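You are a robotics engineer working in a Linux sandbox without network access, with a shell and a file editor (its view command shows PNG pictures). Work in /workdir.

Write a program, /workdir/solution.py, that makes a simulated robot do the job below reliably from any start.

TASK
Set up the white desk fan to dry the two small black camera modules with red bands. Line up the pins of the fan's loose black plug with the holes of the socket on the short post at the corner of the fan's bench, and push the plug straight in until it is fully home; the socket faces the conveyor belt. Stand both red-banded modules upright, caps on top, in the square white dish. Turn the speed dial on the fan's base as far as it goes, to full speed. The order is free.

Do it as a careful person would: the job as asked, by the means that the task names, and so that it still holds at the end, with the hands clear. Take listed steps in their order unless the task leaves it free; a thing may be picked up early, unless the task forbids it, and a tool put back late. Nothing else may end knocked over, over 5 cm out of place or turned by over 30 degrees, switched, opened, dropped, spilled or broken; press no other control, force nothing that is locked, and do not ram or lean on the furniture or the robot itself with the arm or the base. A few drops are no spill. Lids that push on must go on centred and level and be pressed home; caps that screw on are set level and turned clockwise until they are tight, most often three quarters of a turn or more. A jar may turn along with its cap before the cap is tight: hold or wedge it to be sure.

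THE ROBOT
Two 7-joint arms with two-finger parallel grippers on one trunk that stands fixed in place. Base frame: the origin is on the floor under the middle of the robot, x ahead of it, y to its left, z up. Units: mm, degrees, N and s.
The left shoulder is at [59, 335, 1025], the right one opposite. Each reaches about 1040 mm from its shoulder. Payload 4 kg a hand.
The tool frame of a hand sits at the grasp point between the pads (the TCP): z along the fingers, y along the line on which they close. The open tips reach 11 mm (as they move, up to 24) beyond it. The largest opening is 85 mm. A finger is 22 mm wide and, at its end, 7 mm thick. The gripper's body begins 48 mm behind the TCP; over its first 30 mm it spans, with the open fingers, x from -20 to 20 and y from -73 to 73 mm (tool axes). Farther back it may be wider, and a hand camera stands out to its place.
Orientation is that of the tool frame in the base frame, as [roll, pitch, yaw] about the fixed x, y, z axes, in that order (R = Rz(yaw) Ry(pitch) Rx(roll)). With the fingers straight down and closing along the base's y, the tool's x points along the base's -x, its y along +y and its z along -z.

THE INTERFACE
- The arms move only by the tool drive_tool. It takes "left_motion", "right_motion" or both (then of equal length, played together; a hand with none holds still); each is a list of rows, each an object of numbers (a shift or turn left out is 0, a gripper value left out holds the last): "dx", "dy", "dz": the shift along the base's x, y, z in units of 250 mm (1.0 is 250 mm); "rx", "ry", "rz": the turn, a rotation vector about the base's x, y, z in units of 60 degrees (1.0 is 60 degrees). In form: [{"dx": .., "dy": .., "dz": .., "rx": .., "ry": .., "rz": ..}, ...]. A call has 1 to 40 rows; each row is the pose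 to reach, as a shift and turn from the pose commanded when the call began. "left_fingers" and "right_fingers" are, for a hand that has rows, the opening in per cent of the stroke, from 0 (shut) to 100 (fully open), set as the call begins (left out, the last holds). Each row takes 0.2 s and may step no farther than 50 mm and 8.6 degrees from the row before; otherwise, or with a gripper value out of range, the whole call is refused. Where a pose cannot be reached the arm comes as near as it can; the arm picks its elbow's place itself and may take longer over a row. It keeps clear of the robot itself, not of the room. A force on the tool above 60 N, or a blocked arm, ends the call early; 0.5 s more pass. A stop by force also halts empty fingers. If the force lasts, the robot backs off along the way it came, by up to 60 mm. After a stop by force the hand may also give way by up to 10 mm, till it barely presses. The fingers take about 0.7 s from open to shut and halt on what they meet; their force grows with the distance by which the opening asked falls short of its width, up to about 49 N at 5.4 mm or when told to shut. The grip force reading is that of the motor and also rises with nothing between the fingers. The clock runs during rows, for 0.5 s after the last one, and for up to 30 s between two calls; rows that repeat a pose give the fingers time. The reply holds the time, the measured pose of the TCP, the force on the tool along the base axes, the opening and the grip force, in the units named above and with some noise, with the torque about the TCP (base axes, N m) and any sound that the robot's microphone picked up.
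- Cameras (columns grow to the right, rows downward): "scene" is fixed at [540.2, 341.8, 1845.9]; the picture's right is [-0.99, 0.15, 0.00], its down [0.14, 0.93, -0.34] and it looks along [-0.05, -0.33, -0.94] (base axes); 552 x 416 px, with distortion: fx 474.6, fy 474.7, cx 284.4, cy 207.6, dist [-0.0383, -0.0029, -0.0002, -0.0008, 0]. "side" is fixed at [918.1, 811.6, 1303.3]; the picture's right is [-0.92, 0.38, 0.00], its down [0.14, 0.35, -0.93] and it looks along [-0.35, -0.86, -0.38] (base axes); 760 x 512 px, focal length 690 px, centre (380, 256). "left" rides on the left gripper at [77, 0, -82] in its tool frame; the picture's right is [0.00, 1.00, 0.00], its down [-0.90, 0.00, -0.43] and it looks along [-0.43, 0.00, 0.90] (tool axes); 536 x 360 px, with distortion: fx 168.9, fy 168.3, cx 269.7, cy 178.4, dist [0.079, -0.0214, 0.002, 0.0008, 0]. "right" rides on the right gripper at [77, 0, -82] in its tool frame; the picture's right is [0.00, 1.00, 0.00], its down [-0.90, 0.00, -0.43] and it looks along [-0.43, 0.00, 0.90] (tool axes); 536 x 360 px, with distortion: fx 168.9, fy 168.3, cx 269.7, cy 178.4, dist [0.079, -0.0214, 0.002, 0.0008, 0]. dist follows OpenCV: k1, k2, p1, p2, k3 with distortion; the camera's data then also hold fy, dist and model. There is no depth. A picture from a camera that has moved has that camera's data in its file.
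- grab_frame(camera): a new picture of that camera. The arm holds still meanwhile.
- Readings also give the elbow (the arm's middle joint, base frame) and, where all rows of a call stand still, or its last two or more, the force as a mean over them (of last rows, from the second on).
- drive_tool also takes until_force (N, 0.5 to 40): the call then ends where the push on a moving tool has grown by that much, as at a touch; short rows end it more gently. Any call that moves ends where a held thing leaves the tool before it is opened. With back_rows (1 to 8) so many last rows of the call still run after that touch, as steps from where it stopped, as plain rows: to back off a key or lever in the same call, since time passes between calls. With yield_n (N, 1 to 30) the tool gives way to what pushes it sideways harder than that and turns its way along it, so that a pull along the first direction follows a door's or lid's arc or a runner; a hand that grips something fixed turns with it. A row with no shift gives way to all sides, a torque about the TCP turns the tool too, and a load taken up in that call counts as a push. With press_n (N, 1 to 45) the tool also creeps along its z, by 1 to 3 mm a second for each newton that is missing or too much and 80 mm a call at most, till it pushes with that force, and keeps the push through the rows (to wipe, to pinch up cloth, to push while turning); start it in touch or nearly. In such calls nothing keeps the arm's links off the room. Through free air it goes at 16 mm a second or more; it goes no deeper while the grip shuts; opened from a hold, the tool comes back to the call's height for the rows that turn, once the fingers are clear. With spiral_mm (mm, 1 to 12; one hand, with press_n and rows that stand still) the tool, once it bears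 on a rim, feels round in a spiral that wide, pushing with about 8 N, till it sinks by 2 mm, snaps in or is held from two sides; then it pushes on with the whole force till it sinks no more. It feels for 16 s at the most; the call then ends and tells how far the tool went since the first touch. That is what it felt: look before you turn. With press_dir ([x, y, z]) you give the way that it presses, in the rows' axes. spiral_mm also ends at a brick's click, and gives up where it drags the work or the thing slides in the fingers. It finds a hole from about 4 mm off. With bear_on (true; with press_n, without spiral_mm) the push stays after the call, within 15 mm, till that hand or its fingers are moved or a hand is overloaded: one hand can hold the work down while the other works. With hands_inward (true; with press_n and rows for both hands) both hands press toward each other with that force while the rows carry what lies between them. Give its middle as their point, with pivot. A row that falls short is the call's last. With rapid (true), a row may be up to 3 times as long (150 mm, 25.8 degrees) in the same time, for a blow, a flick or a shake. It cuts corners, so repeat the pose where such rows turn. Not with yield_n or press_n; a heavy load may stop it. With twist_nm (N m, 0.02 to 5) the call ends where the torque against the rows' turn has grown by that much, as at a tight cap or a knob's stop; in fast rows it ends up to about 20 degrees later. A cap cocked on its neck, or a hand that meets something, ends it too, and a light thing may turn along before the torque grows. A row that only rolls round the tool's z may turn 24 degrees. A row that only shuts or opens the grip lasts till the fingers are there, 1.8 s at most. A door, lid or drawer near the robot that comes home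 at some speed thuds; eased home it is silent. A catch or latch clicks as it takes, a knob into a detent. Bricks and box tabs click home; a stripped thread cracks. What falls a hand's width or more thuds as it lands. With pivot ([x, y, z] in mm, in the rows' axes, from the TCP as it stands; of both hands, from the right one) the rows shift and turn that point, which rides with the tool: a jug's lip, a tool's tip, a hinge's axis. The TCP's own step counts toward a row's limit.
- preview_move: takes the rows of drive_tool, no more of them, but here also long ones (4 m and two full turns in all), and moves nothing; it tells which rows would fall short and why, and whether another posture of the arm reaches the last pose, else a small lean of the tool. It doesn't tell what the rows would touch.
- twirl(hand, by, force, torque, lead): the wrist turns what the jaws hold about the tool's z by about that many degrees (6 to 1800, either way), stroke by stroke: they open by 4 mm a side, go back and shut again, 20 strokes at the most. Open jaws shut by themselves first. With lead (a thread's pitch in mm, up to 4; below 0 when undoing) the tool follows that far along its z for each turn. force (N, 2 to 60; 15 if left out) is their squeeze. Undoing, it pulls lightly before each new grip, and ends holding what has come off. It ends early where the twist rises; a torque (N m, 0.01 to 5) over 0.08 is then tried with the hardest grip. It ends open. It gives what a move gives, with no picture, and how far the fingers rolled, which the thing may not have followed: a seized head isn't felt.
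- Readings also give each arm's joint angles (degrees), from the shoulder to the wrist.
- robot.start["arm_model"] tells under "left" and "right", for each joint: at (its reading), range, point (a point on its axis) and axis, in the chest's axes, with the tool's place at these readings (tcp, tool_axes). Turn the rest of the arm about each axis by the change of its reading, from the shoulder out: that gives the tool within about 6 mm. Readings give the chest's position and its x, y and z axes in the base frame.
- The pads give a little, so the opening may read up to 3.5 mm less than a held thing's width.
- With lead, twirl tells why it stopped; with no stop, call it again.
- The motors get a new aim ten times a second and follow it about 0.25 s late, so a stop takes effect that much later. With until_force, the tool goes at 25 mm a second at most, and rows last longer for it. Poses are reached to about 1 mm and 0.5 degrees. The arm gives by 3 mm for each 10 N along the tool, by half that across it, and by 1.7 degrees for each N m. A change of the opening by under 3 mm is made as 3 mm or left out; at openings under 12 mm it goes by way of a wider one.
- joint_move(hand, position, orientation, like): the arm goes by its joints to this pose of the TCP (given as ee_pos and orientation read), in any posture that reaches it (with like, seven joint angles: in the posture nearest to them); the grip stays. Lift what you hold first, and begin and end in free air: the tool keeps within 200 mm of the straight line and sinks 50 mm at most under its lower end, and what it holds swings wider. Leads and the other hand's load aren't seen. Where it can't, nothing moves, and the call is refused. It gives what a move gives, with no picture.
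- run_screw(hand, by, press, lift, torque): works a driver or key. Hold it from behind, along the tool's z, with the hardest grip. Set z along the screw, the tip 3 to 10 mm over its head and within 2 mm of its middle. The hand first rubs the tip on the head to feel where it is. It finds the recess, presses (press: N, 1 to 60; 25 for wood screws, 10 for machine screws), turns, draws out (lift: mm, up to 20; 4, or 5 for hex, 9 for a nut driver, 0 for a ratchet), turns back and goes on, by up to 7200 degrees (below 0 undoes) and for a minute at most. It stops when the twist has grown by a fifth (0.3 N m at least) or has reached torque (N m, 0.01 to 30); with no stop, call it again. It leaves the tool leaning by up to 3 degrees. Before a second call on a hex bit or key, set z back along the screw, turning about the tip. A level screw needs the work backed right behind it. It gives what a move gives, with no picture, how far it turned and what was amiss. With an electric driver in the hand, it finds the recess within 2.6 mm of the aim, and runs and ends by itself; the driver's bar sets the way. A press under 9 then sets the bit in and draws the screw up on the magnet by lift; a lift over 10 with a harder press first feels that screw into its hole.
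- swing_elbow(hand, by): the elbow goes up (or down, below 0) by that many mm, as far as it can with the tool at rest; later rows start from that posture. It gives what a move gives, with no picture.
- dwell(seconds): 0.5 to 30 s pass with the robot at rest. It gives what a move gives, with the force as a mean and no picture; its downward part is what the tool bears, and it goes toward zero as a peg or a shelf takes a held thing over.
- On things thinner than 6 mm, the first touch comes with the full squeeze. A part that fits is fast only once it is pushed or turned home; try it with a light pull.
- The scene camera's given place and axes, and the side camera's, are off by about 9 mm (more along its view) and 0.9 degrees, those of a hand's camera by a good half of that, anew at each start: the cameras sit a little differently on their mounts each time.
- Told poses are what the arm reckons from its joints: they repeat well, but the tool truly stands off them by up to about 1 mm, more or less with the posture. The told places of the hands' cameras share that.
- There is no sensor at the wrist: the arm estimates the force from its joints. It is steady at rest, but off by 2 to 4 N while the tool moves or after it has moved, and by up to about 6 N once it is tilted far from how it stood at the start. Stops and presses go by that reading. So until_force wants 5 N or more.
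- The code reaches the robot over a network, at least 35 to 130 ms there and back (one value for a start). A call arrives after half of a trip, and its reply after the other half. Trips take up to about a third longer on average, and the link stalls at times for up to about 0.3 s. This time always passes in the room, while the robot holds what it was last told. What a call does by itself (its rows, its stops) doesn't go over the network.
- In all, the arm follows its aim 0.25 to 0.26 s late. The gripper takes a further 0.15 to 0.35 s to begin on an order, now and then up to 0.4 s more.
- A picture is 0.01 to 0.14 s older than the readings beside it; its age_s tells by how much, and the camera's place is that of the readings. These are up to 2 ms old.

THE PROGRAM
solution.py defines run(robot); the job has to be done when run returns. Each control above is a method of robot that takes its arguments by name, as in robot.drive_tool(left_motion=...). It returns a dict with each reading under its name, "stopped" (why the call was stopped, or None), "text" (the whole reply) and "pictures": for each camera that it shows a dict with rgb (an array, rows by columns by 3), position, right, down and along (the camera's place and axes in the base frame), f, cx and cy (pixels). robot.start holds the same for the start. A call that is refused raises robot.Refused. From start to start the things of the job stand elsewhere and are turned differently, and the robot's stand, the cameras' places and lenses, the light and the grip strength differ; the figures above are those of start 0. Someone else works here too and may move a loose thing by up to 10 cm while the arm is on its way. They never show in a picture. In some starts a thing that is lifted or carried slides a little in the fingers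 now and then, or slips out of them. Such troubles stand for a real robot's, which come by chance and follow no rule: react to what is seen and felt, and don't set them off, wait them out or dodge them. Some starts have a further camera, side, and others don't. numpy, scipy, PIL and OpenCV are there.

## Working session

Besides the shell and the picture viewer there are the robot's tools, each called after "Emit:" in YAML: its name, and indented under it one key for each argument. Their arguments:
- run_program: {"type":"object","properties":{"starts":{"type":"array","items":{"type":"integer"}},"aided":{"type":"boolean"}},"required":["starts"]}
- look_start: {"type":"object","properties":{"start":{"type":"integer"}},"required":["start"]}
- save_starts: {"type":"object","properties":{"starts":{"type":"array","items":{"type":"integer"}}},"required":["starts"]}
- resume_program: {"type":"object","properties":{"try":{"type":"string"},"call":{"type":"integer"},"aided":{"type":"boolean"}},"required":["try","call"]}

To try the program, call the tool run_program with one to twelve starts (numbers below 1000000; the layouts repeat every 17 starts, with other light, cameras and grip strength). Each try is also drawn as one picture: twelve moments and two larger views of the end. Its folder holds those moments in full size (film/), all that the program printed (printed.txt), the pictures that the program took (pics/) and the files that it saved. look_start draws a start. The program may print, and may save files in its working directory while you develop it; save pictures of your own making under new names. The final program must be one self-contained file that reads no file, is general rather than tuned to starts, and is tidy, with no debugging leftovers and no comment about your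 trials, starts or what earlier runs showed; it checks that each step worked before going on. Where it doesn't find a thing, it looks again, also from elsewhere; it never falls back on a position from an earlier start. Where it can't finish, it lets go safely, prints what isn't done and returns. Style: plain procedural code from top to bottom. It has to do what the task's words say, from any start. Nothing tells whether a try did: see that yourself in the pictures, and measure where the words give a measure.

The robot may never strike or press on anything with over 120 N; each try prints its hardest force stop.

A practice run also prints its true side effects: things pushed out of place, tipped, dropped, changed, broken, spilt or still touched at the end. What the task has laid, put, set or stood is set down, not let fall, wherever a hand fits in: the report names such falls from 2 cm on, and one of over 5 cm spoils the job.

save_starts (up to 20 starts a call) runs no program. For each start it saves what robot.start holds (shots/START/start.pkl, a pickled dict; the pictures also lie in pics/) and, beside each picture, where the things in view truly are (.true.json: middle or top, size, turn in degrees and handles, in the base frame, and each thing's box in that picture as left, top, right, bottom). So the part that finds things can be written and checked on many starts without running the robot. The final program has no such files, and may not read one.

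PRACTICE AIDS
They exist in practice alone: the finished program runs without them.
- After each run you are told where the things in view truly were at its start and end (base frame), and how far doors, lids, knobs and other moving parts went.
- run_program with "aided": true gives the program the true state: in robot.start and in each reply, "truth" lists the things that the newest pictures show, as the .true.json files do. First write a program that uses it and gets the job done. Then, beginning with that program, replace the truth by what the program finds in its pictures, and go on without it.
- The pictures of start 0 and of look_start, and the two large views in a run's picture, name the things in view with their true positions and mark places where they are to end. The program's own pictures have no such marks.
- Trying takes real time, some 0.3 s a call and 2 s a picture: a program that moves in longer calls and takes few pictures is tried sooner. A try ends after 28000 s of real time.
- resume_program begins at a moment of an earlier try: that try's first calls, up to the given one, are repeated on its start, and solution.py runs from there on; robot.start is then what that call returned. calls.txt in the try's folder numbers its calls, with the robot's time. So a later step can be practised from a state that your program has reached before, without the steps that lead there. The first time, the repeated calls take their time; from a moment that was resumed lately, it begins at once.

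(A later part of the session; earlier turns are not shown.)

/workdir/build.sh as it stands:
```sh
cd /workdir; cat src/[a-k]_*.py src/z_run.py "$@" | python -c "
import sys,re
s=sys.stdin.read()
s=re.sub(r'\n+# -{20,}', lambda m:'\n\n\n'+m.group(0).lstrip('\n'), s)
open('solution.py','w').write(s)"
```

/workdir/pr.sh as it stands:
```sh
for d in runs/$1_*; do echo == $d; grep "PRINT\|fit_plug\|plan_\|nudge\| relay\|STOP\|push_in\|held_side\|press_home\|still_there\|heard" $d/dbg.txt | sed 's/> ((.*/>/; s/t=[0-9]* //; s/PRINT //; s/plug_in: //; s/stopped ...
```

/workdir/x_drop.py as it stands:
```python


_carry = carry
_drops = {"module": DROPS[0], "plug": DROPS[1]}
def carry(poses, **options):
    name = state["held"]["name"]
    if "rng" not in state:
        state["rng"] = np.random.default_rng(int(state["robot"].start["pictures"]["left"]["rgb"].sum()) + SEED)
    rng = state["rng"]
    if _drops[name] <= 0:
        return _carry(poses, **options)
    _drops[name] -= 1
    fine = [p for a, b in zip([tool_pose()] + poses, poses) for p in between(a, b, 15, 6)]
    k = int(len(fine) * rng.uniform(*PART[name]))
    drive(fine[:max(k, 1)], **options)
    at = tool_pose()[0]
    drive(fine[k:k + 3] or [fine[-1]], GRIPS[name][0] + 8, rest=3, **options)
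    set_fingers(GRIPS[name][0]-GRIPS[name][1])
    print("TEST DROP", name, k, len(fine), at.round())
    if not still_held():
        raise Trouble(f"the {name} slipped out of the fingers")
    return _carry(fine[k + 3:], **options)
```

Emit:
run_program:
  starts: [34,49,20,26]
  aided: true

```text
start 34: the program ran to its end; ended at 209 s after 101 calls; force stops 0; side effects: none; picture: runs/034_start34/film.png
truly, at the start (base frame, mm): desk fan plug middle [523.0, 122.0, 780.0], turned -83.0 degrees; socket middle [387.0, 34.0, 845.0], turned 135.0 degrees; red-banded reject module middle [672.0, 177.0, 770.0], turned 135.0 degrees; weighing dish top [857.0, 65.0, 763.0], turned 74.0 degrees; red-banded reject module middle [580.0, 226.0, 770.0], turned 135.0 degrees; desk fan speed dial middle [705.0, -98.0, 807.0], turned to 0.0 degrees (shut 0.0, open 120.0); desk fan vanes middle [678.0, -108.0, 1025.0], turned to -0.0 degrees (shut 0.0, open 180.0); desk fan middle [639.0, -122.0, 959.0], turned 110.0 degrees; desk fan cord middle [507.0, 46.0, 774.0]; round cap middle [580.0, 226.0, 777.0], turned 135.0 degrees
truly, at the end (base frame, mm): desk fan plug middle [398.0, 44.0, 845.0], turned 134.0 degrees; socket middle [387.0, 34.0, 845.0], turned 135.0 degrees; red-banded reject module middle [672.0, 177.0, 770.0], turned 135.0 degrees; weighing dish top [857.0, 65.0, 763.0], turned 74.0 degrees; red-banded reject module middle [580.0, 226.0, 770.0], turned 135.0 degrees; desk fan speed dial middle [705.0, -98.0, 807.0], turned to 0.0 degrees (shut 0.0, open 120.0); round cap middle [580.0, 226.0, 777.0], turned 135.0 degrees; desk fan cord middle [496.0, 24.0, 793.0]
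truly, parts that move: desk fan speed dial turns from 0 (shut) to 120 (open) degrees: 0 at the start, 0 to 0 on the way, 0 at the end; desk fan vanes turns from 0 (shut) to 180 (open) degrees: -0 at the start, -0 to -0 on the way, 0 at the end; belt speed dial turns from 0 (shut) to 180 (open) degrees: 0 at the start, 0 to 0 on the way, 0 at the end; belt main switch turns from 0 (shut) to 90 (open) degrees: 0 at the start, 0 to 0 on the way, 0 at the end
All done.

start 49: the program ran to its end; ended at 211 s after 101 calls; force stops 0; side effects: none; picture: runs/034_start49/film.png
truly, at the start (base frame, mm): desk fan plug middle [465.0, 22.0, 781.0], turned -76.0 degrees; socket middle [423.0, -72.0, 845.0], turned 135.0 degrees; red-banded reject module middle [707.0, 71.0, 770.0], turned 135.0 degrees; weighing dish top [829.0, 52.0, 763.0], turned -36.0 degrees; red-banded reject module middle [615.0, 120.0, 770.0], turned 135.0 degrees; desk fan speed dial middle [740.0, -204.0, 807.0], turned to 0.0 degrees (shut 0.0, open 120.0); desk fan vanes middle [713.0, -214.0, 1025.0], turned to -0.0 degrees (shut 0.0, open 180.0); desk fan middle [674.0, -228.0, 959.0], turned 110.0 degrees; round cap middle [615.0, 120.0, 777.0], turned 135.0 degrees; desk fan cord middle [525.0, -63.0, 780.0]
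truly, at the end (base frame, mm): desk fan plug middle [433.0, -62.0, 845.0], turned 134.0 degrees; socket middle [423.0, -72.0, 845.0], turned 135.0 degrees; red-banded reject module middle [707.0, 71.0, 770.0], turned 135.0 degrees; weighing dish top [829.0, 52.0, 763.0], turned -36.0 degrees; red-banded reject module middle [615.0, 120.0, 770.0], turned 135.0 degrees; desk fan speed dial middle [740.0, -204.0, 807.0], turned to 0.0 degrees (shut 0.0, open 120.0); round cap middle [615.0, 120.0, 777.0], turned 135.0 degrees; desk fan cord middle [522.0, -79.0, 784.0]
truly, parts that move: desk fan speed dial turns from 0 (shut) to 120 (open) degrees: 0 at the start, 0 to 0 on the way, 0 at the end; desk fan vanes turns from 0 (shut) to 180 (open) degrees: -0 at the start, -0 to -0 on the way, -0 at the end; belt speed dial turns from 0 (shut) to 180 (open) degrees: 0 at the start, 0 to 0 on the way, 0 at the end; belt main switch turns from 0 (shut) to 90 (open) degrees: 0 at the start, 0 to 0 on the way, 0 at the end; belt stop button slides from 0 (shut) to 4 (open) mm: -0 at the start, -0 to -0 on the way, -0 at the end; belt start button slides from 0 (shut) to 4 (open) mm: -0 at the start, -0 to -0 on the way, -0 at the end; emergency stop knob slides from 0 (shut) to 7 (open) mm: 0 at the start, 0 to 0 on the way, 0 at the end
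All done.

start 20: the program ran to its end; ended at 216 s after 104 calls; force stops 0; side effects: none; picture: runs/034_start20/film.png
truly, at the start (base frame, mm): desk fan plug middle [494.0, 99.0, 779.0], turned -100.0 degrees; socket middle [352.0, -1.0, 845.0], turned 135.0 degrees; red-banded reject module middle [636.0, 141.0, 770.0], turned 135.0 degrees; weighing dish top [830.0, 6.0, 763.0], turned 118.0 degrees; red-banded reject module middle [544.0, 191.0, 770.0], turned 135.0 degrees; desk fan speed dial middle [669.0, -133.0, 807.0], turned to 0.0 degrees (shut 0.0, open 120.0); desk fan vanes middle [643.0, -143.0, 1025.0], turned to -0.0 degrees (shut 0.0, open 180.0); round cap middle [544.0, 191.0, 777.0], turned 135.0 degrees; desk fan middle [604.0, -157.0, 959.0], turned 110.0 degrees; desk fan cord middle [482.0, 28.0, 773.0]; round cap middle [636.0, 141.0, 777.0], turned 135.0 degrees
truly, at the end (base frame, mm): desk fan plug middle [362.0, 8.0, 845.0], turned 135.0 degrees; socket middle [352.0, -1.0, 845.0], turned 135.0 degrees; red-banded reject module middle [636.0, 141.0, 770.0], turned 135.0 degrees; weighing dish top [830.0, 6.0, 763.0], turned 118.0 degrees; red-banded reject module middle [544.0, 191.0, 770.0], turned 135.0 degrees; desk fan speed dial middle [669.0, -133.0, 807.0], turned to 0.0 degrees (shut 0.0, open 120.0); round cap middle [544.0, 191.0, 777.0], turned 135.0 degrees; desk fan cord middle [466.0, 2.0, 778.0]; round cap middle [636.0, 141.0, 777.0], turned 135.0 degrees
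truly, parts that move: desk fan speed dial turns from 0 (shut) to 120 (open) degrees: 0 at the start, 0 to 0 on the way, 0 at the end; desk fan vanes turns from 0 (shut) to 180 (open) degrees: -0 at the start, -0 to -0 on the way, 0 at the end; belt speed dial turns from 0 (shut) to 180 (open) degrees: 0 at the start, 0 to 0 on the way, 0 at the end; belt main switch turns from 0 (shut) to 90 (open) degrees: 0 at the start, 0 to 0 on the way, 0 at the end; emergency stop knob slides from 0 (shut) to 7 (open) mm: 0 at the start, 0 to 0 on the way, 0 at the end
All done.

start 26: the program ran to its end; ended at 207 s after 100 calls; force stops 0; side effects: none; picture: runs/034_start26/film.png
truly, at the start (base frame, mm): desk fan plug middle [537.0, 172.0, 780.0], turned -107.0 degrees; socket middle [352.0, 69.0, 845.0], turned 135.0 degrees; red-banded reject module middle [636.0, 212.0, 770.0], turned 135.0 degrees; weighing dish top [809.0, 74.0, 763.0], turned 54.0 degrees; red-banded reject module middle [544.0, 262.0, 770.0], turned 135.0 degrees; desk fan speed dial middle [669.0, -63.0, 807.0], turned to 0.0 degrees (shut 0.0, open 120.0); desk fan vanes middle [643.0, -72.0, 1025.0], turned to -0.0 degrees (shut 0.0, open 180.0); desk fan middle [604.0, -87.0, 959.0], turned 110.0 degrees; round cap middle [544.0, 262.0, 777.0], turned 135.0 degrees; desk fan cord middle [497.0, 105.0, 774.0]; round cap middle [636.0, 212.0, 777.0], turned 135.0 degrees
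truly, at the end (base frame, mm): desk fan plug middle [362.0, 79.0, 845.0], turned 134.0 degrees; socket middle [352.0, 69.0, 845.0], turned 135.0 degrees; red-banded reject module middle [636.0, 212.0, 770.0], turned 135.0 degrees; weighing dish top [809.0, 74.0, 763.0], turned 54.0 degrees; red-banded reject module middle [544.0, 262.0, 770.0], turned 135.0 degrees; desk fan speed dial middle [669.0, -63.0, 807.0], turned to 0.0 degrees (shut 0.0, open 120.0); desk fan cord middle [463.0, 65.0, 790.0]; desk fan vanes middle [643.0, -72.0, 1025.0], turned to 0.0 degrees (shut 0.0, open 180.0); round cap middle [544.0, 262.0, 777.0], turned 135.0 degrees; round cap middle [636.0, 212.0, 777.0], turned 135.0 degrees
truly, parts that move: desk fan speed dial turns from 0 (shut) to 120 (open) degrees: 0 at the start, 0 to 0 on the way, 0 at the end; desk fan vanes turns from 0 (shut) to 180 (open) degrees: -0 at the start, -0 to -0 on the way, 0 at the end; belt speed dial turns from 0 (shut) to 180 (open) degrees: 0 at the start, 0 to 0 on the way, 0 at the end; belt main switch turns from 0 (shut) to 90 (open) degrees: 0 at the start, 0 to 0 on the way, 0 at the end; emergency stop knob slides from 0 (shut) to 7 (open) mm: 0 at the start, 0 to 0 on the way, 0 at the end; belt stop button slides from 0 (shut) to 4 (open) mm: -0 at the start, -0 to -0 on the way, -0 at the end; belt start button slides from 0 (shut) to 4 (open) mm: -0 at the start, -0 to -0 on the way, -0 at the end
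All done.
```

```bash
cd /workdir && bash pr.sh 034 | grep -v "fit_plug\|plan_\|still_there"
```

```text
== runs/034_start20
79 drive_tool STOP    [385.   32.1 851.8] [2.  2.1 3.4] 36.0
80 held_sideways True 
80 push_in True 
90 drive_tool STOP   [398.7  45.6 844.9] [0.5 0.8 2.5] 0.0
97 drive_tool   ['heard: snap'] [394.7  41.7 844.4] [25.2 33.9  8.8] 0.0
100 press_home None ((-0.8881355901499022), np.True_)
104 All done.
== runs/034_start26
77 drive_tool STOP    [386.6 104.4 852.4] [ 4.1 -1.2 -0.9] 36.0
78 held_sideways True 
78 push_in True 
88 drive_tool STOP   [400.8 117.5 843.7] [ 4.2 -1.2 -0.7] 0.0
93 drive_tool   ['heard: snap'] [395.5 112.2 842.4] [19.7 20.5 -2.8] 0.0
96 press_home None ((-0.4734847165625613), np.True_)
100 All done.
== runs/034_start34
78 drive_tool STOP    [419.4  66.8 850. ] [ 0.9  1.4 -1.4] 35.9
79 held_sideways True 
79 push_in True 
89 drive_tool STOP   [434.7  81.3 844.1] [-0.1  1.5 -1.1] 0.0
94 drive_tool   ['heard: snap'] [431.6  76.8 844.3] [18.7 22.8  2.1] 0.0
97 press_home None ((-0.08981493041985159), np.True_)
101 All done.
== runs/034_start49
71 drive_tool STOP    [457.4 -37.6 851.3] [5.4 2.1 0.9] 36.0
72 held_sideways True 
72 push_in True 
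85 drive_tool STOP   [470.2 -25.4 844.1] [3.  3.5 0.7] 0.0
93 drive_tool   ['heard: snap'] [466.5 -29.3 844.3] [25.3 34.5  3.5] 0.0
96 press_home None ((-0.40477381008079033), np.True_)
101 All done.
```

```bash
cd /workdir && cat > x_par.py <<'E'


DROPS=(1,1)
SEED=5
PART={"module":(0.3,0.85),"plug":(0.15,0.95)}
E
cat > x_nodial.py <<'E'


def turn_dial(): pass
E
bash build.sh dbg.py x_par.py x_drop.py x_nodial.py
```

```text
(no output)
```

Emit:
run_program:
  starts: [1,6,10,11,12,16,13]
  aided: true

```text
start 1: the program ran to its end; ended at 528 s after 239 calls; force stops 0; side effects: none; picture: runs/035_start1/film.png
truly, at the start (base frame, mm): desk fan plug middle [471.0, 127.0, 781.0], turned 100.0 degrees; socket middle [352.0, -1.0, 845.0], turned 135.0 degrees; red-banded reject module middle [636.0, 141.0, 770.0], turned 135.0 degrees; weighing dish top [863.0, 15.0, 763.0], turned 87.0 degrees; red-banded reject module middle [544.0, 191.0, 770.0], turned 135.0 degrees; desk fan speed dial middle [669.0, -133.0, 807.0], turned to 0.0 degrees (shut 0.0, open 120.0); desk fan vanes middle [643.0, -143.0, 1025.0], turned to -0.0 degrees (shut 0.0, open 180.0); desk fan middle [604.0, -157.0, 959.0], turned 110.0 degrees; round cap middle [544.0, 191.0, 777.0], turned 135.0 degrees; desk fan cord middle [549.0, 47.0, 768.0]; round cap middle [636.0, 141.0, 777.0], turned 135.0 degrees
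truly, at the end (base frame, mm): desk fan plug middle [362.0, 8.0, 845.0], turned 135.0 degrees; socket middle [352.0, -1.0, 845.0], turned 135.0 degrees; red-banded reject module middle [849.0, 20.0, 774.0], turned 166.0 degrees; weighing dish top [863.0, 15.0, 763.0], turned 87.0 degrees; red-banded reject module middle [887.0, 12.0, 774.0], turned 159.0 degrees; desk fan speed dial middle [669.0, -133.0, 807.0], turned to 0.0 degrees (shut 0.0, open 120.0); desk fan cord middle [462.0, 0.0, 770.0]; desk fan vanes middle [643.0, -143.0, 1025.0], turned to -0.0 degrees (shut 0.0, open 180.0)
truly, parts that move: desk fan speed dial turns from 0 (shut) to 120 (open) degrees: 0 at the start, 0 to 0 on the way, 0 at the end; desk fan vanes turns from 0 (shut) to 180 (open) degrees: -0 at the start, -0 to -0 on the way, -0 at the end; belt speed dial turns from 0 (shut) to 180 (open) degrees: 0 at the start, 0 to 0 on the way, 0 at the end; belt main switch turns from 0 (shut) to 90 (open) degrees: 0 at the start, 0 to 0 on the way, 0 at the end; emergency stop knob slides from 0 (shut) to 7 (open) mm: 0 at the start, 0 to 0 on the way, 0 at the end
TEST DROP module 13 21 [746.  78. 845.]
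stand_modules: the module slipped out of the fingers
TEST DROP plug 11 24 [470.  76. 849.]
plug_in: the plug slipped out of the fingers
All done.

start 6: the program ran to its end; ended at 709 s after 302 calls; force stops 0; side effects: none; picture: runs/035_start6/film.png
truly, at the start (base frame, mm): desk fan plug middle [482.0, 138.0, 781.0], turned 82.0 degrees; socket middle [352.0, -1.0, 845.0], turned 135.0 degrees; red-banded reject module middle [636.0, 141.0, 770.0], turned 135.0 degrees; weighing dish top [907.0, -106.0, 763.0], turned -119.0 degrees; red-banded reject module middle [544.0, 191.0, 770.0], turned 135.0 degrees; desk fan speed dial middle [669.0, -133.0, 807.0], turned to 0.0 degrees (shut 0.0, open 120.0); desk fan vanes middle [643.0, -143.0, 1025.0], turned to -0.0 degrees (shut 0.0, open 180.0); desk fan middle [604.0, -157.0, 959.0], turned 110.0 degrees; round cap middle [544.0, 191.0, 777.0], turned 135.0 degrees; desk fan cord middle [540.0, 37.0, 769.0]; round cap middle [636.0, 141.0, 777.0], turned 135.0 degrees
truly, at the end (base frame, mm): desk fan plug middle [362.0, 8.0, 845.0], turned 135.0 degrees; socket middle [352.0, -1.0, 845.0], turned 135.0 degrees; red-banded reject module middle [919.0, -118.0, 774.0], turned -4.0 degrees; weighing dish top [907.0, -106.0, 763.0], turned -119.0 degrees; red-banded reject module middle [890.0, -78.0, 774.0], turned 147.0 degrees; desk fan speed dial middle [669.0, -133.0, 807.0], turned to 0.0 degrees (shut 0.0, open 120.0); desk fan cord middle [457.0, -9.0, 770.0]; desk fan vanes middle [643.0, -143.0, 1025.0], turned to -0.0 degrees (shut 0.0, open 180.0)
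truly, parts that move: desk fan speed dial turns from 0 (shut) to 120 (open) degrees: 0 at the start, 0 to 0 on the way, 0 at the end; desk fan vanes turns from 0 (shut) to 180 (open) degrees: -0 at the start, -0 to -0 on the way, -0 at the end; belt speed dial turns from 0 (shut) to 180 (open) degrees: 0 at the start, 0 to 0 on the way, 0 at the end; belt main switch turns from 0 (shut) to 90 (open) degrees: 0 at the start, 0 to 0 on the way, 0 at the end; belt stop button slides from 0 (shut) to 4 (open) mm: -0 at the start, -0 to -0 on the way, -0 at the end; emergency stop knob slides from 0 (shut) to 7 (open) mm: 0 at the start, 0 to 0 on the way, 0 at the end
TEST DROP module 21 27 [815. -19. 848.]
stand_modules: the module slipped out of the fingers
TEST DROP plug 9 27 [475. 103. 844.]
plug_in: the plug slipped out of the fingers
All done.

start 10: the program ran to its end; ended at 660 s after 294 calls; force stops 0; side effects: none; picture: runs/035_start10/film.png
truly, at the start (base frame, mm): desk fan plug middle [667.0, 71.0, 781.0], turned 24.0 degrees; socket middle [352.0, -1.0, 845.0], turned 135.0 degrees; red-banded reject module middle [636.0, 141.0, 770.0], turned 135.0 degrees; weighing dish top [907.0, -66.0, 763.0], turned -155.0 degrees; red-banded reject module middle [544.0, 191.0, 770.0], turned 135.0 degrees; desk fan speed dial middle [669.0, -133.0, 807.0], turned to 0.0 degrees (shut 0.0, open 120.0); desk fan vanes middle [643.0, -143.0, 1025.0], turned to -0.0 degrees (shut 0.0, open 180.0); desk fan middle [604.0, -157.0, 959.0], turned 110.0 degrees; desk fan cord middle [602.0, -8.0, 767.0]; round cap middle [544.0, 191.0, 777.0], turned 135.0 degrees
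truly, at the end (base frame, mm): desk fan plug middle [362.0, 9.0, 845.0], turned 136.0 degrees; socket middle [352.0, -1.0, 845.0], turned 135.0 degrees; red-banded reject module middle [930.0, -76.0, 774.0], turned 154.0 degrees; weighing dish top [907.0, -66.0, 763.0], turned -155.0 degrees; red-banded reject module middle [900.0, -60.0, 774.0], turned 175.0 degrees; desk fan speed dial middle [669.0, -133.0, 807.0], turned to 0.0 degrees (shut 0.0, open 120.0); desk fan vanes middle [643.0, -143.0, 1025.0], turned to 0.0 degrees (shut 0.0, open 180.0); desk fan cord middle [455.0, -36.0, 780.0]
truly, parts that move: desk fan speed dial turns from 0 (shut) to 120 (open) degrees: 0 at the start, 0 to 0 on the way, 0 at the end; desk fan vanes turns from 0 (shut) to 180 (open) degrees: -0 at the start, -0 to -0 on the way, 0 at the end; belt speed dial turns from 0 (shut) to 180 (open) degrees: 0 at the start, 0 to 0 on the way, 0 at the end; belt main switch turns from 0 (shut) to 90 (open) degrees: 0 at the start, 0 to 0 on the way, 0 at the end; belt stop button slides from 0 (shut) to 4 (open) mm: -0 at the start, -0 to -0 on the way, -0 at the end; emergency stop knob slides from 0 (shut) to 7 (open) mm: 0 at the start, 0 to 0 on the way, 0 at the end
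TEST DROP module 19 27 [802.  15. 848.]
stand_modules: the module slipped out of the fingers
TEST DROP plug 23 50 [473.  79. 848.]
plug_in: the plug slipped out of the fingers
All done.

start 11: the program ran to its end; ended at 651 s after 297 calls; force stops 0; side effects: none; picture: runs/035_start11/film.png
truly, at the start (base frame, mm): desk fan plug middle [563.0, 122.0, 781.0], turned 2.0 degrees; socket middle [352.0, -1.0, 845.0], turned 135.0 degrees; red-banded reject module middle [636.0, 141.0, 770.0], turned 135.0 degrees; weighing dish top [784.0, 114.0, 763.0], turned -14.0 degrees; red-banded reject module middle [544.0, 191.0, 770.0], turned 135.0 degrees; desk fan speed dial middle [669.0, -133.0, 807.0], turned to 0.0 degrees (shut 0.0, open 120.0); desk fan vanes middle [643.0, -143.0, 1025.0], turned to -0.0 degrees (shut 0.0, open 180.0); desk fan middle [604.0, -157.0, 959.0], turned 110.0 degrees; round cap middle [544.0, 191.0, 777.0], turned 135.0 degrees; desk fan cord middle [537.0, 23.0, 787.0]; round cap middle [636.0, 141.0, 777.0], turned 135.0 degrees
truly, at the end (base frame, mm): desk fan plug middle [362.0, 8.0, 845.0], turned 135.0 degrees; socket middle [352.0, -1.0, 845.0], turned 135.0 degrees; red-banded reject module middle [764.0, 115.0, 774.0], turned -78.0 degrees; weighing dish top [784.0, 114.0, 763.0], turned -14.0 degrees; red-banded reject module middle [804.0, 109.0, 774.0], turned 135.0 degrees; desk fan speed dial middle [669.0, -133.0, 807.0], turned to 0.0 degrees (shut 0.0, open 120.0); desk fan cord middle [456.0, -13.0, 782.0]; desk fan vanes middle [643.0, -143.0, 1025.0], turned to 0.0 degrees (shut 0.0, open 180.0)
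truly, parts that move: desk fan speed dial turns from 0 (shut) to 120 (open) degrees: 0 at the start, 0 to 0 on the way, 0 at the end; desk fan vanes turns from 0 (shut) to 180 (open) degrees: -0 at the start, -0 to -0 on the way, 0 at the end; belt speed dial turns from 0 (shut) to 180 (open) degrees: 0 at the start, 0 to 0 on the way, 0 at the end; emergency stop knob slides from 0 (shut) to 7 (open) mm: 0 at the start, 0 to 0 on the way, 0 at the end; belt main switch turns from 0 (shut) to 90 (open) degrees: 0 at the start, 0 to 0 on the way, 0 at the end
TEST DROP module 9 13 [706. 126. 844.]
stand_modules: the module slipped out of the fingers
stand_modules: the module slipped out of the fingers
TEST DROP plug 26 48 [475.  77. 848.]
plug_in: the plug slipped out of the fingers
All done.

start 12: the program ran to its end; ended at 710 s after 303 calls; force stops 0; side effects: none; picture: runs/035_start12/film.png
truly, at the start (base frame, mm): desk fan plug middle [429.0, -18.0, 781.0], turned 166.0 degrees; socket middle [352.0, -1.0, 845.0], turned 135.0 degrees; red-banded reject module middle [636.0, 141.0, 770.0], turned 135.0 degrees; weighing dish top [878.0, -26.0, 763.0], turned 143.0 degrees; red-banded reject module middle [544.0, 191.0, 770.0], turned 135.0 degrees; desk fan speed dial middle [669.0, -133.0, 807.0], turned to 0.0 degrees (shut 0.0, open 120.0); desk fan vanes middle [643.0, -143.0, 1025.0], turned to -0.0 degrees (shut 0.0, open 180.0); desk fan middle [604.0, -157.0, 959.0], turned 110.0 degrees; round cap middle [544.0, 191.0, 777.0], turned 135.0 degrees; desk fan cord middle [498.0, 22.0, 771.0]; round cap middle [636.0, 141.0, 777.0], turned 135.0 degrees
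truly, at the end (base frame, mm): desk fan plug middle [362.0, 8.0, 845.0], turned 135.0 degrees; socket middle [352.0, -1.0, 845.0], turned 135.0 degrees; red-banded reject module middle [868.0, -14.0, 774.0], turned 162.0 degrees; weighing dish top [878.0, -26.0, 763.0], turned 143.0 degrees; red-banded reject module middle [900.0, -44.0, 774.0], turned 136.0 degrees; desk fan speed dial middle [669.0, -133.0, 807.0], turned to 0.0 degrees (shut 0.0, open 120.0); desk fan vanes middle [643.0, -143.0, 1025.0], turned to 0.0 degrees (shut 0.0, open 180.0); desk fan cord middle [460.0, 1.0, 770.0]
truly, parts that move: desk fan speed dial turns from 0 (shut) to 120 (open) degrees: 0 at the start, 0 to 0 on the way, 0 at the end; desk fan vanes turns from 0 (shut) to 180 (open) degrees: -0 at the start, -0 to -0 on the way, 0 at the end; belt speed dial turns from 0 (shut) to 180 (open) degrees: 0 at the start, 0 to 0 on the way, 0 at the end; belt main switch turns from 0 (shut) to 90 (open) degrees: 0 at the start, 0 to 0 on the way, 0 at the end; emergency stop knob slides from 0 (shut) to 7 (open) mm: 0 at the start, 0 to 0 on the way, 0 at the end
TEST DROP module 17 26 [789.  38. 844.]
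stand_modules: the module slipped out of the fingers
stand_modules: the module slipped out of the fingers
TEST DROP plug 26 31 [484. 142. 844.]
plug_in: the plug slipped out of the fingers
All done.

start 16: the program ran to its end; ended at 904 s after 419 calls; force stops 0; side effects: none; picture: runs/035_start16/film.png
truly, at the start (base frame, mm): desk fan plug middle [724.0, 64.0, 781.0], turned 7.0 degrees; socket middle [352.0, -1.0, 845.0], turned 135.0 degrees; red-banded reject module middle [636.0, 141.0, 770.0], turned 135.0 degrees; weighing dish top [914.0, -26.0, 763.0], turned 35.0 degrees; red-banded reject module middle [544.0, 191.0, 770.0], turned 135.0 degrees; desk fan speed dial middle [669.0, -133.0, 807.0], turned to 0.0 degrees (shut 0.0, open 120.0); desk fan vanes middle [643.0, -143.0, 1025.0], turned to -0.0 degrees (shut 0.0, open 180.0); desk fan middle [604.0, -157.0, 959.0], turned 110.0 degrees
truly, at the end (base frame, mm): desk fan plug middle [362.0, 8.0, 845.0], turned 135.0 degrees; socket middle [352.0, -1.0, 845.0], turned 135.0 degrees; red-banded reject module middle [896.0, -20.0, 774.0], turned -73.0 degrees; weighing dish top [914.0, -26.0, 763.0], turned 35.0 degrees; red-banded reject module middle [937.0, -30.0, 774.0], turned 155.0 degrees; desk fan speed dial middle [669.0, -133.0, 807.0], turned to 0.0 degrees (shut 0.0, open 120.0)
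truly, parts that move: desk fan speed dial turns from 0 (shut) to 120 (open) degrees: 0 at the start, 0 to 0 on the way, 0 at the end; desk fan vanes turns from 0 (shut) to 180 (open) degrees: -0 at the start, -0 to -0 on the way, 0 at the end; belt speed dial turns from 0 (shut) to 180 (open) degrees: 0 at the start, 0 to 0 on the way, 0 at the end; belt main switch turns from 0 (shut) to 90 (open) degrees: 0 at the start, 0 to 0 on the way, 0 at the end; belt stop button slides from 0 (shut) to 4 (open) mm: -0 at the start, -0 to -0 on the way, -0 at the end; belt start button slides from 0 (shut) to 4 (open) mm: -0 at the start, -0 to -0 on the way, -0 at the end; tester hood turns from 0 (shut) to 105 (open) degrees: -0 at the start, -0 to -0 on the way, -0 at the end; emergency stop knob slides from 0 (shut) to 7 (open) mm: 0 at the start, 0 to 0 on the way, 0 at the end
TEST DROP module 12 25 [730.  83. 849.]
stand_modules: the module slipped out of the fingers
stand_modules: the module slipped out of the fingers
stand_modules: the module slipped out of the fingers
TEST DROP plug 37 58 [476.  78. 848.]
plug_in: the pins did not go into the holes
All done.

start 13: the program ran to its end; ended at 571 s after 246 calls; force stops 0; side effects: none; picture: runs/035_start13/film.png
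truly, at the start (base frame, mm): desk fan plug middle [487.0, 166.0, 781.0], turned 70.0 degrees; socket middle [387.0, 34.0, 845.0], turned 135.0 degrees; red-banded reject module middle [672.0, 177.0, 770.0], turned 135.0 degrees; weighing dish top [999.0, -39.0, 763.0], turned 121.0 degrees; red-banded reject module middle [580.0, 226.0, 770.0], turned 135.0 degrees; desk fan speed dial middle [705.0, -98.0, 807.0], turned to 0.0 degrees (shut 0.0, open 120.0); desk fan vanes middle [678.0, -108.0, 1025.0], turned to -0.0 degrees (shut 0.0, open 180.0); desk fan middle [639.0, -122.0, 959.0], turned 110.0 degrees; round cap middle [580.0, 226.0, 777.0], turned 135.0 degrees; desk fan cord middle [547.0, 73.0, 788.0]
truly, at the end (base frame, mm): desk fan plug middle [397.0, 44.0, 845.0], turned 136.0 degrees; socket middle [387.0, 34.0, 845.0], turned 135.0 degrees; red-banded reject module middle [973.0, -41.0, 774.0], turned 148.0 degrees; weighing dish top [999.0, -39.0, 763.0], turned 121.0 degrees; red-banded reject module middle [987.0, -14.0, 774.0], turned 174.0 degrees; desk fan speed dial middle [701.0, -95.0, 807.0], turned to 0.0 degrees (shut 0.0, open 120.0); desk fan cord middle [486.0, 23.0, 782.0]
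truly, parts that move: desk fan speed dial turns from 0 (shut) to 120 (open) degrees: 0 at the start, 0 to 0 on the way, 0 at the end; desk fan vanes turns from 0 (shut) to 180 (open) degrees: -0 at the start, -0 to 0.4 on the way, 0.4 at the end; belt speed dial turns from 0 (shut) to 180 (open) degrees: 0 at the start, 0 to 0 on the way, 0 at the end; belt main switch turns from 0 (shut) to 90 (open) degrees: 0 at the start, 0 to 0 on the way, 0 at the end; emergency stop knob slides from 0 (shut) to 7 (open) mm: 0 at the start, 0 to 0 on the way, 0 at the end; tester hood turns from 0 (shut) to 105 (open) degrees: -0 at the start, -0 to -0 on the way, -0 at the end
TEST DROP module 22 29 [880.  24. 846.]
stand_modules: the module slipped out of the fingers
TEST DROP plug 18 29 [493. 109. 850.]
plug_in: the plug slipped out of the fingers
All done.
```

```bash
cd /workdir && cat build.sh && wc -l src/*.py && grep -n "dbg\|state\['res'\]\|state\[\"res\"\]" src/*.py
```

```text
cd /workdir; cat src/[a-k]_*.py src/z_run.py "$@" | python -c "
import sys,re
s=sys.stdin.read()
s=re.sub(r'\n+# -{20,}', lambda m:'\n\n\n'+m.group(0).lstrip('\n'), s)
open('solution.py','w').write(s)"
  130 src/a_head.py
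  319 src/b_arm.py
  195 src/c_vision.py
   38 src/d_views.py
  132 src/e_find.py
  176 src/f_small.py
  130 src/g_look.py
  194 src/h_hand.py
  137 src/i_modules.py
  194 src/j_plug.py
   51 src/k_dial.py
   52 src/z_run.py
 1748 total
src/e_find.py:27:    state['dbg']=misfit(base_shape(fan), cuts)
src/e_find.py:47:    state['dbg']=misfit(knob_shape(knob), cuts)
src/e_find.py:70:    state['dbg']=misfit(dish_shape(dish), cuts)
src/e_find.py:131:    state['res']=errors(values)[:4 * len(sightings)]*.25
src/f_small.py:115:    state.setdefault('dbg',[]).append((round(float(misfit(shape, cuts) @ [1, 0.33]),2),tolerance))
src/f_small.py:175:    state['dbg']=misfit(body(best), cuts),white,np.array([doubt(v) for v in spun])
src/h_hand.py:24:    state['dbg']=misfit(shape, cuts)
src/j_plug.py:122:    state["dbg0"]=short_of(goal)
src/j_plug.py:126:    state['dbg']=state["dbg0"],(tool_pose()[0] - goal[0]) @ world["socket"][1],world["home"]
src/j_plug.py:158:    state['dbg']=np.median(body),np.percentile(plate, 65)
src/j_plug.py:178:    state['dbg']=short_of(goal),world["home"]
```

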